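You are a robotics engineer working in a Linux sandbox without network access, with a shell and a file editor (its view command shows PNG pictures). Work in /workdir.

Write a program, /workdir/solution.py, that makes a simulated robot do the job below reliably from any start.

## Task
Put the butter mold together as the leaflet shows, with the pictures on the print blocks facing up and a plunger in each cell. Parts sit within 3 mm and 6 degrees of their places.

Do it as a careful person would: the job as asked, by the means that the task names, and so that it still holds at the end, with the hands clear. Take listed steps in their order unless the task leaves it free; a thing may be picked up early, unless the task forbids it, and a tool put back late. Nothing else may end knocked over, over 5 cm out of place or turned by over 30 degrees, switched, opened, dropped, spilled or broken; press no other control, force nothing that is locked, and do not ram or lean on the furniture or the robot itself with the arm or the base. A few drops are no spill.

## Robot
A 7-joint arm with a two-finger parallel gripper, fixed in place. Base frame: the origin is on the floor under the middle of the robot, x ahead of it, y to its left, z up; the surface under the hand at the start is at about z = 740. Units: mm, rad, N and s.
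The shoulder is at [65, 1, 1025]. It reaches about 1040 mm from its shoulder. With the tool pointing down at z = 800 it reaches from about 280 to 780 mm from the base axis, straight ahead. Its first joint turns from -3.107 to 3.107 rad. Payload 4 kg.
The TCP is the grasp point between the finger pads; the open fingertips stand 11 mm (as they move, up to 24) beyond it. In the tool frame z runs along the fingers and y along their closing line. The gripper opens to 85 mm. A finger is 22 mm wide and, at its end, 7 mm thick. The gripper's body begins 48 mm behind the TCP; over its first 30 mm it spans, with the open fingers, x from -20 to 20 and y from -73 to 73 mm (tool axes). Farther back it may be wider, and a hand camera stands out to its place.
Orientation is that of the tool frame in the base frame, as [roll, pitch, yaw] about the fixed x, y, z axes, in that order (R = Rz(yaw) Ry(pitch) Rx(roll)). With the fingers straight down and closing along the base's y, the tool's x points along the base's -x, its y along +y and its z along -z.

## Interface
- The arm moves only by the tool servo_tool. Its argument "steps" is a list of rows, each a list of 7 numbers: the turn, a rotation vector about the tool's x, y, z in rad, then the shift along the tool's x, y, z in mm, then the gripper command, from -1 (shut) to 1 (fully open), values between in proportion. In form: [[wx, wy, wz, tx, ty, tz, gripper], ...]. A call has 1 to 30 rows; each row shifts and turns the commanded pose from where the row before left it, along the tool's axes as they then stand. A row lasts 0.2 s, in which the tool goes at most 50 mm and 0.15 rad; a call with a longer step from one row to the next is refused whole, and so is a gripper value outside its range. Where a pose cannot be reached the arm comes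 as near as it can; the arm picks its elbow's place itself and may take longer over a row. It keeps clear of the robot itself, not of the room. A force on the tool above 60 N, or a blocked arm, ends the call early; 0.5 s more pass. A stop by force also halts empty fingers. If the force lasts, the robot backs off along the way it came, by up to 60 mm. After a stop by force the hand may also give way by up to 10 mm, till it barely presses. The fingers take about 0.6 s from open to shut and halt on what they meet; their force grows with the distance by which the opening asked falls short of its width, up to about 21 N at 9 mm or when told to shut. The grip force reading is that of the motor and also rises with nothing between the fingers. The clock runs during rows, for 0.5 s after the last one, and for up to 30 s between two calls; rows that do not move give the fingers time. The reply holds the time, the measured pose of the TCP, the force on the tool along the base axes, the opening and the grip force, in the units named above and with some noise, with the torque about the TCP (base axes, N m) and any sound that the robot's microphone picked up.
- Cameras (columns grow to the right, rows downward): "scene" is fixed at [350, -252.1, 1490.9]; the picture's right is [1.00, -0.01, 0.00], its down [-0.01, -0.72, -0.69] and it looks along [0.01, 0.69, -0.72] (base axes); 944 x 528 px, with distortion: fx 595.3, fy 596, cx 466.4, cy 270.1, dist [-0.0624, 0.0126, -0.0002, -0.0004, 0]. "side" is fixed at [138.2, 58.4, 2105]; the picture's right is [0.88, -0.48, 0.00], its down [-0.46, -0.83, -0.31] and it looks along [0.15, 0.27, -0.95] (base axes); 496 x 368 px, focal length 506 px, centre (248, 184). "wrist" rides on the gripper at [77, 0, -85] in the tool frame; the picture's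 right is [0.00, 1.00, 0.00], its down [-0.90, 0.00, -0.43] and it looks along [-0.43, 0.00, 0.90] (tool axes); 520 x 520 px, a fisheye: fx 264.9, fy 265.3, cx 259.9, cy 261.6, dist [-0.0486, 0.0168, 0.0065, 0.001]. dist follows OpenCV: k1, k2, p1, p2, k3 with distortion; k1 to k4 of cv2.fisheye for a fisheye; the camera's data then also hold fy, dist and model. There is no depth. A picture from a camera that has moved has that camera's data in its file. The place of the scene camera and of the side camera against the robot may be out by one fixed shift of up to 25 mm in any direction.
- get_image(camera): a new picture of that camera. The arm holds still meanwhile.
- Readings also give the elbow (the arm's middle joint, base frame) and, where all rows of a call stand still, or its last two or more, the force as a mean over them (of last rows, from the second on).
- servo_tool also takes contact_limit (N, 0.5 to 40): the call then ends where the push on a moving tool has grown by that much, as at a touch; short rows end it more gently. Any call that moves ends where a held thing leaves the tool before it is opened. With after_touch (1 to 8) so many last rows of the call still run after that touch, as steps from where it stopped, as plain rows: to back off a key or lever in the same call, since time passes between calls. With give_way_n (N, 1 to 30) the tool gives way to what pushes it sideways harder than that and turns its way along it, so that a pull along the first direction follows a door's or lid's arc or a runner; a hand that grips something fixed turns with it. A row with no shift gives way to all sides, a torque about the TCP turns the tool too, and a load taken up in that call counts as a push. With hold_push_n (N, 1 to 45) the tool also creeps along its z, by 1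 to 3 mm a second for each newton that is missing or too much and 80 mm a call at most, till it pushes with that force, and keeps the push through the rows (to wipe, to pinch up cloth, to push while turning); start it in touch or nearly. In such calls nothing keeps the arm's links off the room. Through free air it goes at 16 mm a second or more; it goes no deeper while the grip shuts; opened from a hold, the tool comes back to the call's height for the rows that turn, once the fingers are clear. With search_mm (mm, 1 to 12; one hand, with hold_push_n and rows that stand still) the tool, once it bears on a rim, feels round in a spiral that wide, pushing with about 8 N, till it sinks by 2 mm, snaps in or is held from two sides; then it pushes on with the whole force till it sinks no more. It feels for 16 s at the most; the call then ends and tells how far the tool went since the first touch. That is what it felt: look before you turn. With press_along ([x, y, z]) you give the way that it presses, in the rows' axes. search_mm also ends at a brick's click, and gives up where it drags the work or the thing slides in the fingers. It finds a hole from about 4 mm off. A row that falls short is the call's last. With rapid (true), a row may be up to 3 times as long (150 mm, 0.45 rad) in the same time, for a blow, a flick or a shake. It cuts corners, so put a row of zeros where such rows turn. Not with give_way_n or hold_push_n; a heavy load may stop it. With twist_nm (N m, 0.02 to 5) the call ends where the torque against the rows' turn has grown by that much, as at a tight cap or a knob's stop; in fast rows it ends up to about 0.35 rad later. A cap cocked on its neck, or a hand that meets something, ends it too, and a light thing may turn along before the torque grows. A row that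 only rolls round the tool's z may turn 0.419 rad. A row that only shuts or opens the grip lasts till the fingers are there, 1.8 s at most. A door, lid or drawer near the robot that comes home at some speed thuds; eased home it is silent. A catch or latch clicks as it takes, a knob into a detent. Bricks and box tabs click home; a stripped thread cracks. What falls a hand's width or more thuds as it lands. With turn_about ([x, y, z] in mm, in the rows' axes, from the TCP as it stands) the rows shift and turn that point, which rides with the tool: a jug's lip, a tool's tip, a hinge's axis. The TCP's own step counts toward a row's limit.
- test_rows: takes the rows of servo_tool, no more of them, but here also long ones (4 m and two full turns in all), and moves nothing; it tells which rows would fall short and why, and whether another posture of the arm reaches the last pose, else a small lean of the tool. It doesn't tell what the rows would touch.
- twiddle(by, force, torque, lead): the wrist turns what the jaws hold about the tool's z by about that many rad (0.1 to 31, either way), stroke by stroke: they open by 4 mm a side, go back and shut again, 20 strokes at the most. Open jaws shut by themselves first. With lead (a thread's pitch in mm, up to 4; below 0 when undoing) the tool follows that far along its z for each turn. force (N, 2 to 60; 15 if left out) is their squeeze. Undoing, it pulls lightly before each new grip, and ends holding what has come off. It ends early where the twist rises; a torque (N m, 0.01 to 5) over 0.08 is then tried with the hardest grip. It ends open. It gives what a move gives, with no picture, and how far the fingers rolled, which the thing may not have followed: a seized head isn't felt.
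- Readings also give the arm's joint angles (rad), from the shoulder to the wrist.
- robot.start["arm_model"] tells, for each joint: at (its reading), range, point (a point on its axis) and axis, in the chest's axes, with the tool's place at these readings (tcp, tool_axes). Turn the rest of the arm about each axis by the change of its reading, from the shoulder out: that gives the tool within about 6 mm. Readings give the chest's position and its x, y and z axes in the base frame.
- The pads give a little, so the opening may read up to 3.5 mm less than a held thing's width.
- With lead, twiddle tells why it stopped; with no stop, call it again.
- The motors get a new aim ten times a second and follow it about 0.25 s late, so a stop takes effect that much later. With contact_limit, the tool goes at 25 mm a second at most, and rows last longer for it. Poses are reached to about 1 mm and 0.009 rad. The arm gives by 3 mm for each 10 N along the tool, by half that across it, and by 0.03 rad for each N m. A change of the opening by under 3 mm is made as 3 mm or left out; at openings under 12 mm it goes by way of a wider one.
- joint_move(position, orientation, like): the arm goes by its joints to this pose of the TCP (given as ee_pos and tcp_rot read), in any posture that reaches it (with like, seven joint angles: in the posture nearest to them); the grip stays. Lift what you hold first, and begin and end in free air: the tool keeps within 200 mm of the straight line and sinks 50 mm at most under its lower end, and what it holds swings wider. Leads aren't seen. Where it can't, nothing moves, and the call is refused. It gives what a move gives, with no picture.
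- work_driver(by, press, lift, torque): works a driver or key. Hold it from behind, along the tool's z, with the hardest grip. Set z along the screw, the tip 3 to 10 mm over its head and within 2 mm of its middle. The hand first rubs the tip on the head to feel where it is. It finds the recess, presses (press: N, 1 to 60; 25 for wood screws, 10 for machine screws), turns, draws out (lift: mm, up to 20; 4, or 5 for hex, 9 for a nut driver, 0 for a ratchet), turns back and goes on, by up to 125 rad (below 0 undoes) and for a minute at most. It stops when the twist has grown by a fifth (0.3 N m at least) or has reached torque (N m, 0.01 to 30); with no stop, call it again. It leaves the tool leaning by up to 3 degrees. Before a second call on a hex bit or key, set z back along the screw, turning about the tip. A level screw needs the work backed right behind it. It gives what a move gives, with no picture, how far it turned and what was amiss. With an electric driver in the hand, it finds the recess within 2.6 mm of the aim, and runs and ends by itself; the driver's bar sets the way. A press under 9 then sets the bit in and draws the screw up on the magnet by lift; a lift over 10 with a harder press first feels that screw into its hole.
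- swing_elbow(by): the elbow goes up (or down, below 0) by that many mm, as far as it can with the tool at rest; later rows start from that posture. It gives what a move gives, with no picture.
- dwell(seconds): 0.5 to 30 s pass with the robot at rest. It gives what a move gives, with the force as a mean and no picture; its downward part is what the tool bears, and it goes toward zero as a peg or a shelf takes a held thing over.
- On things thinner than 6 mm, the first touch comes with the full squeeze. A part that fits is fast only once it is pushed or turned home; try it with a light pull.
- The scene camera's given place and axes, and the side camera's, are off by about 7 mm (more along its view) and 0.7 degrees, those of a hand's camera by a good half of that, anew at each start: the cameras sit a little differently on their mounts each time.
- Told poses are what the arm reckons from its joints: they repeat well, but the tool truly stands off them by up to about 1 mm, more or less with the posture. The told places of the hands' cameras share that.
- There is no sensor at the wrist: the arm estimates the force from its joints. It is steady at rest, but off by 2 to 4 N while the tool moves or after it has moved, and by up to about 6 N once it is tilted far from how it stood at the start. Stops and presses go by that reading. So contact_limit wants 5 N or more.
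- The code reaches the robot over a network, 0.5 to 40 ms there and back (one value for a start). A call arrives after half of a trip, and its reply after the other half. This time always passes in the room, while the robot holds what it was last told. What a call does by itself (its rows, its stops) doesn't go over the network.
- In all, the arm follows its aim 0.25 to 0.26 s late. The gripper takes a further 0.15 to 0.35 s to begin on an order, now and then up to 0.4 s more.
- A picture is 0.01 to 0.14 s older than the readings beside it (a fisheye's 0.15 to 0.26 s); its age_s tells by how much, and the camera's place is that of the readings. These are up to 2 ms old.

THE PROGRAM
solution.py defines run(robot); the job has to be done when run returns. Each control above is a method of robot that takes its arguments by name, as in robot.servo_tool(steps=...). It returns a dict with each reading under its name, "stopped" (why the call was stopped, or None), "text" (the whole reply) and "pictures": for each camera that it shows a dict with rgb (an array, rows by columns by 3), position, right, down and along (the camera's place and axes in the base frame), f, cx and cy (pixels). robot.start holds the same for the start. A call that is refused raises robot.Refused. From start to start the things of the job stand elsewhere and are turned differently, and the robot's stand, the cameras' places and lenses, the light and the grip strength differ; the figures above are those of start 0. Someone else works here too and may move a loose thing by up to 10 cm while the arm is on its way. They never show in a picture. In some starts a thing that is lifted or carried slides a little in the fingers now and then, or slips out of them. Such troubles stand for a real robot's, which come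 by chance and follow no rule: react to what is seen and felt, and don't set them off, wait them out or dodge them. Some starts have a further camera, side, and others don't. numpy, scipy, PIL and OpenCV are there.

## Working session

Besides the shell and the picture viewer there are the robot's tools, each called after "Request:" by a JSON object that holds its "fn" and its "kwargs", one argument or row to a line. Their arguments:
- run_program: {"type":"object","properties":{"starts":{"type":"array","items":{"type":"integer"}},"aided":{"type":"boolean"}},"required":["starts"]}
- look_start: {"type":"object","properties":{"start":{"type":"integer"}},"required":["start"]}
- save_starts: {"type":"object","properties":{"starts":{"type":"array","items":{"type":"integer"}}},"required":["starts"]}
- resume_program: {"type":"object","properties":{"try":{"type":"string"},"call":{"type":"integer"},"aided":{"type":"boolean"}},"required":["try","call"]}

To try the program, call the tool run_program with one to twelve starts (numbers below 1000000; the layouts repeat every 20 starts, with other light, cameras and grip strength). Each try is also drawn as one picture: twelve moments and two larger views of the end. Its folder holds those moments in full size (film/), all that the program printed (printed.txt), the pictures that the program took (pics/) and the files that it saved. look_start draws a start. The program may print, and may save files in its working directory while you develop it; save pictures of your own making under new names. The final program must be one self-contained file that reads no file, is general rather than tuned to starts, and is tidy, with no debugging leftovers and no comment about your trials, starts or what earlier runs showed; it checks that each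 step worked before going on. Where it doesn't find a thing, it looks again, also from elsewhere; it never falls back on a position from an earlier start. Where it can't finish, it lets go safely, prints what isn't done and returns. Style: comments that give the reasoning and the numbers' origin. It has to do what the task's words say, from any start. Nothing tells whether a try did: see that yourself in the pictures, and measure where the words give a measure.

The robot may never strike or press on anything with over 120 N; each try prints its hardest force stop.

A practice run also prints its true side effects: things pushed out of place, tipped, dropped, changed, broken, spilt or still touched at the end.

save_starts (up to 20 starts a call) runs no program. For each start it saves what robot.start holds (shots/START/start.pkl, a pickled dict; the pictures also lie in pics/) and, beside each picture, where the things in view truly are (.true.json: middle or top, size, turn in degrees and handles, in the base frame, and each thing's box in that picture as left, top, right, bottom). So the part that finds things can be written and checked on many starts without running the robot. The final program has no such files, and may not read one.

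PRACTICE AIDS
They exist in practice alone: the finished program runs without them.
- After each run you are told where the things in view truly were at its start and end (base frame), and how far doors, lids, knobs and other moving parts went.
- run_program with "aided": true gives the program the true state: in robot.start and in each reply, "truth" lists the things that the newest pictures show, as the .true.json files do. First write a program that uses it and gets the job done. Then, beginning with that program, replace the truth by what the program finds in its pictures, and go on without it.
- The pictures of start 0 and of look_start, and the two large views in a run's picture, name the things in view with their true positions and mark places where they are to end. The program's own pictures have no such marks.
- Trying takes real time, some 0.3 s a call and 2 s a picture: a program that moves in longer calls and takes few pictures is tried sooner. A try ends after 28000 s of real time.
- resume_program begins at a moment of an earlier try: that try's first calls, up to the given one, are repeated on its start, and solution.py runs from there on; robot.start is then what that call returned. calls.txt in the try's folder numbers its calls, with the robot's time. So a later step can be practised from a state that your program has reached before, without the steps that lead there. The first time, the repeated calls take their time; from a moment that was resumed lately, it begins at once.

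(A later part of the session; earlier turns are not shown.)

View /workdir/v/t.png

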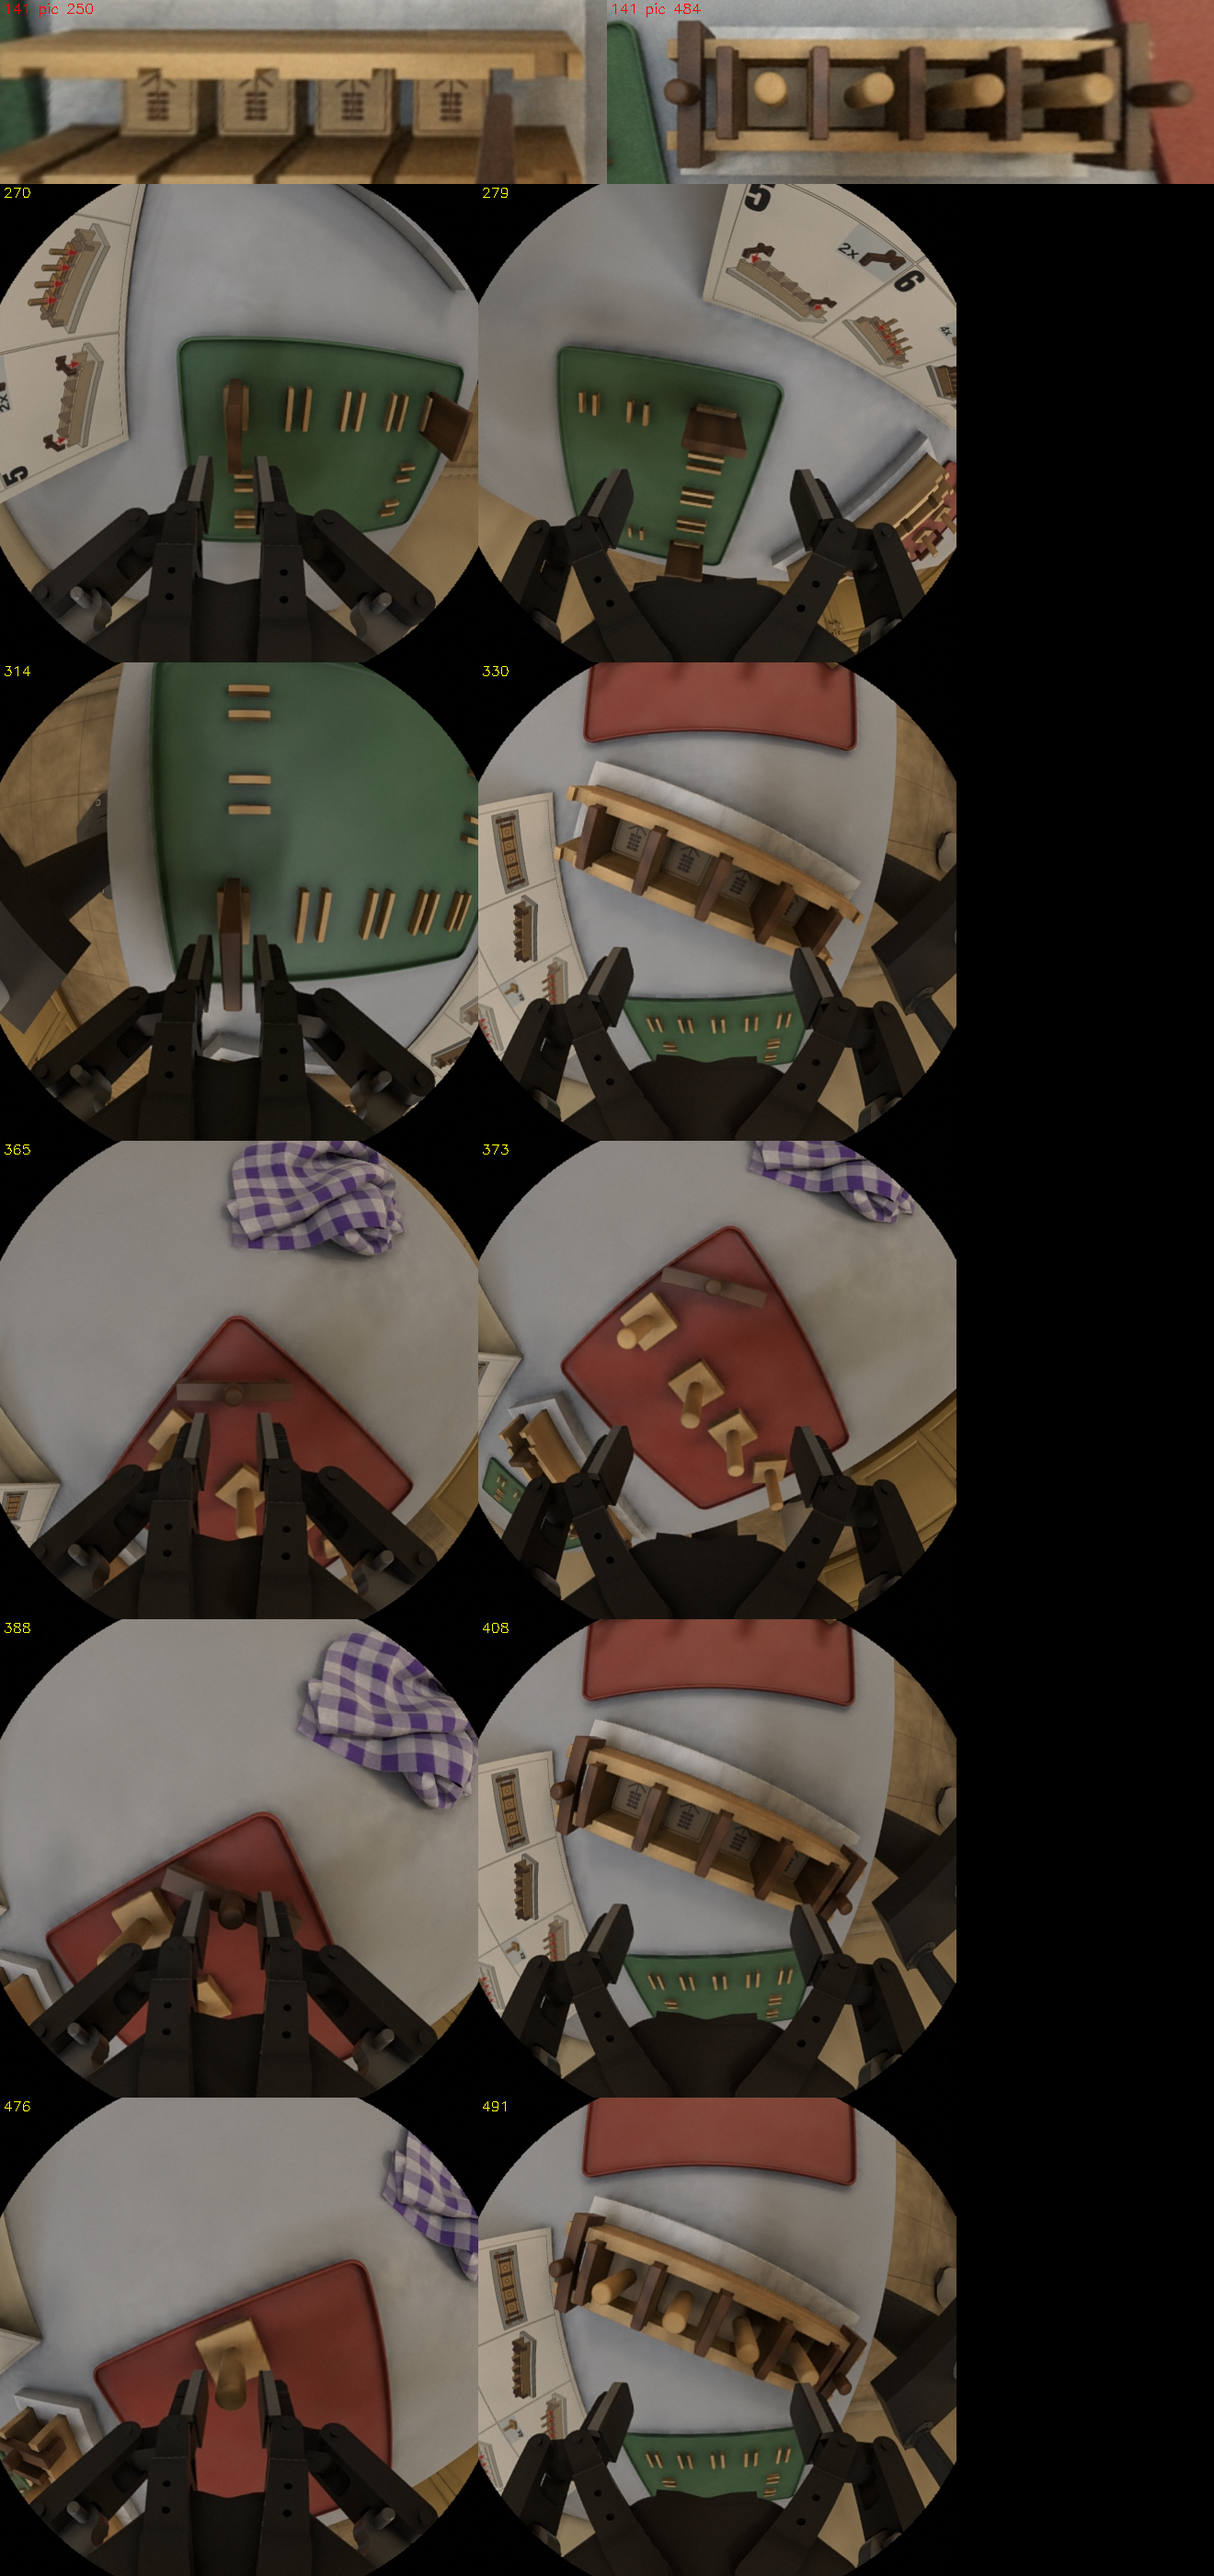

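```bash
cd /workdir; cmp solution.py runs/058_start158/solution.py && cmp solution.py runs/057_start128/solution.py && echo "solution.py is the file that ran in the last 20 tries"; grep -n -i "DBG\|VERBOSE\|open(\|pickle\|truth\|trial\|earlier run\|TODO" solution.py; grep -n "print(" solution.py; wc -l solution.py
```

```text
solution.py is the file that ran in the last 20 tries
2190:                print("Hitch:", new)
2217:        print("Not done: %s. Not in place: %s." % (reason, left or "none that is known, but the last look failed"))
2218 solution.py
```

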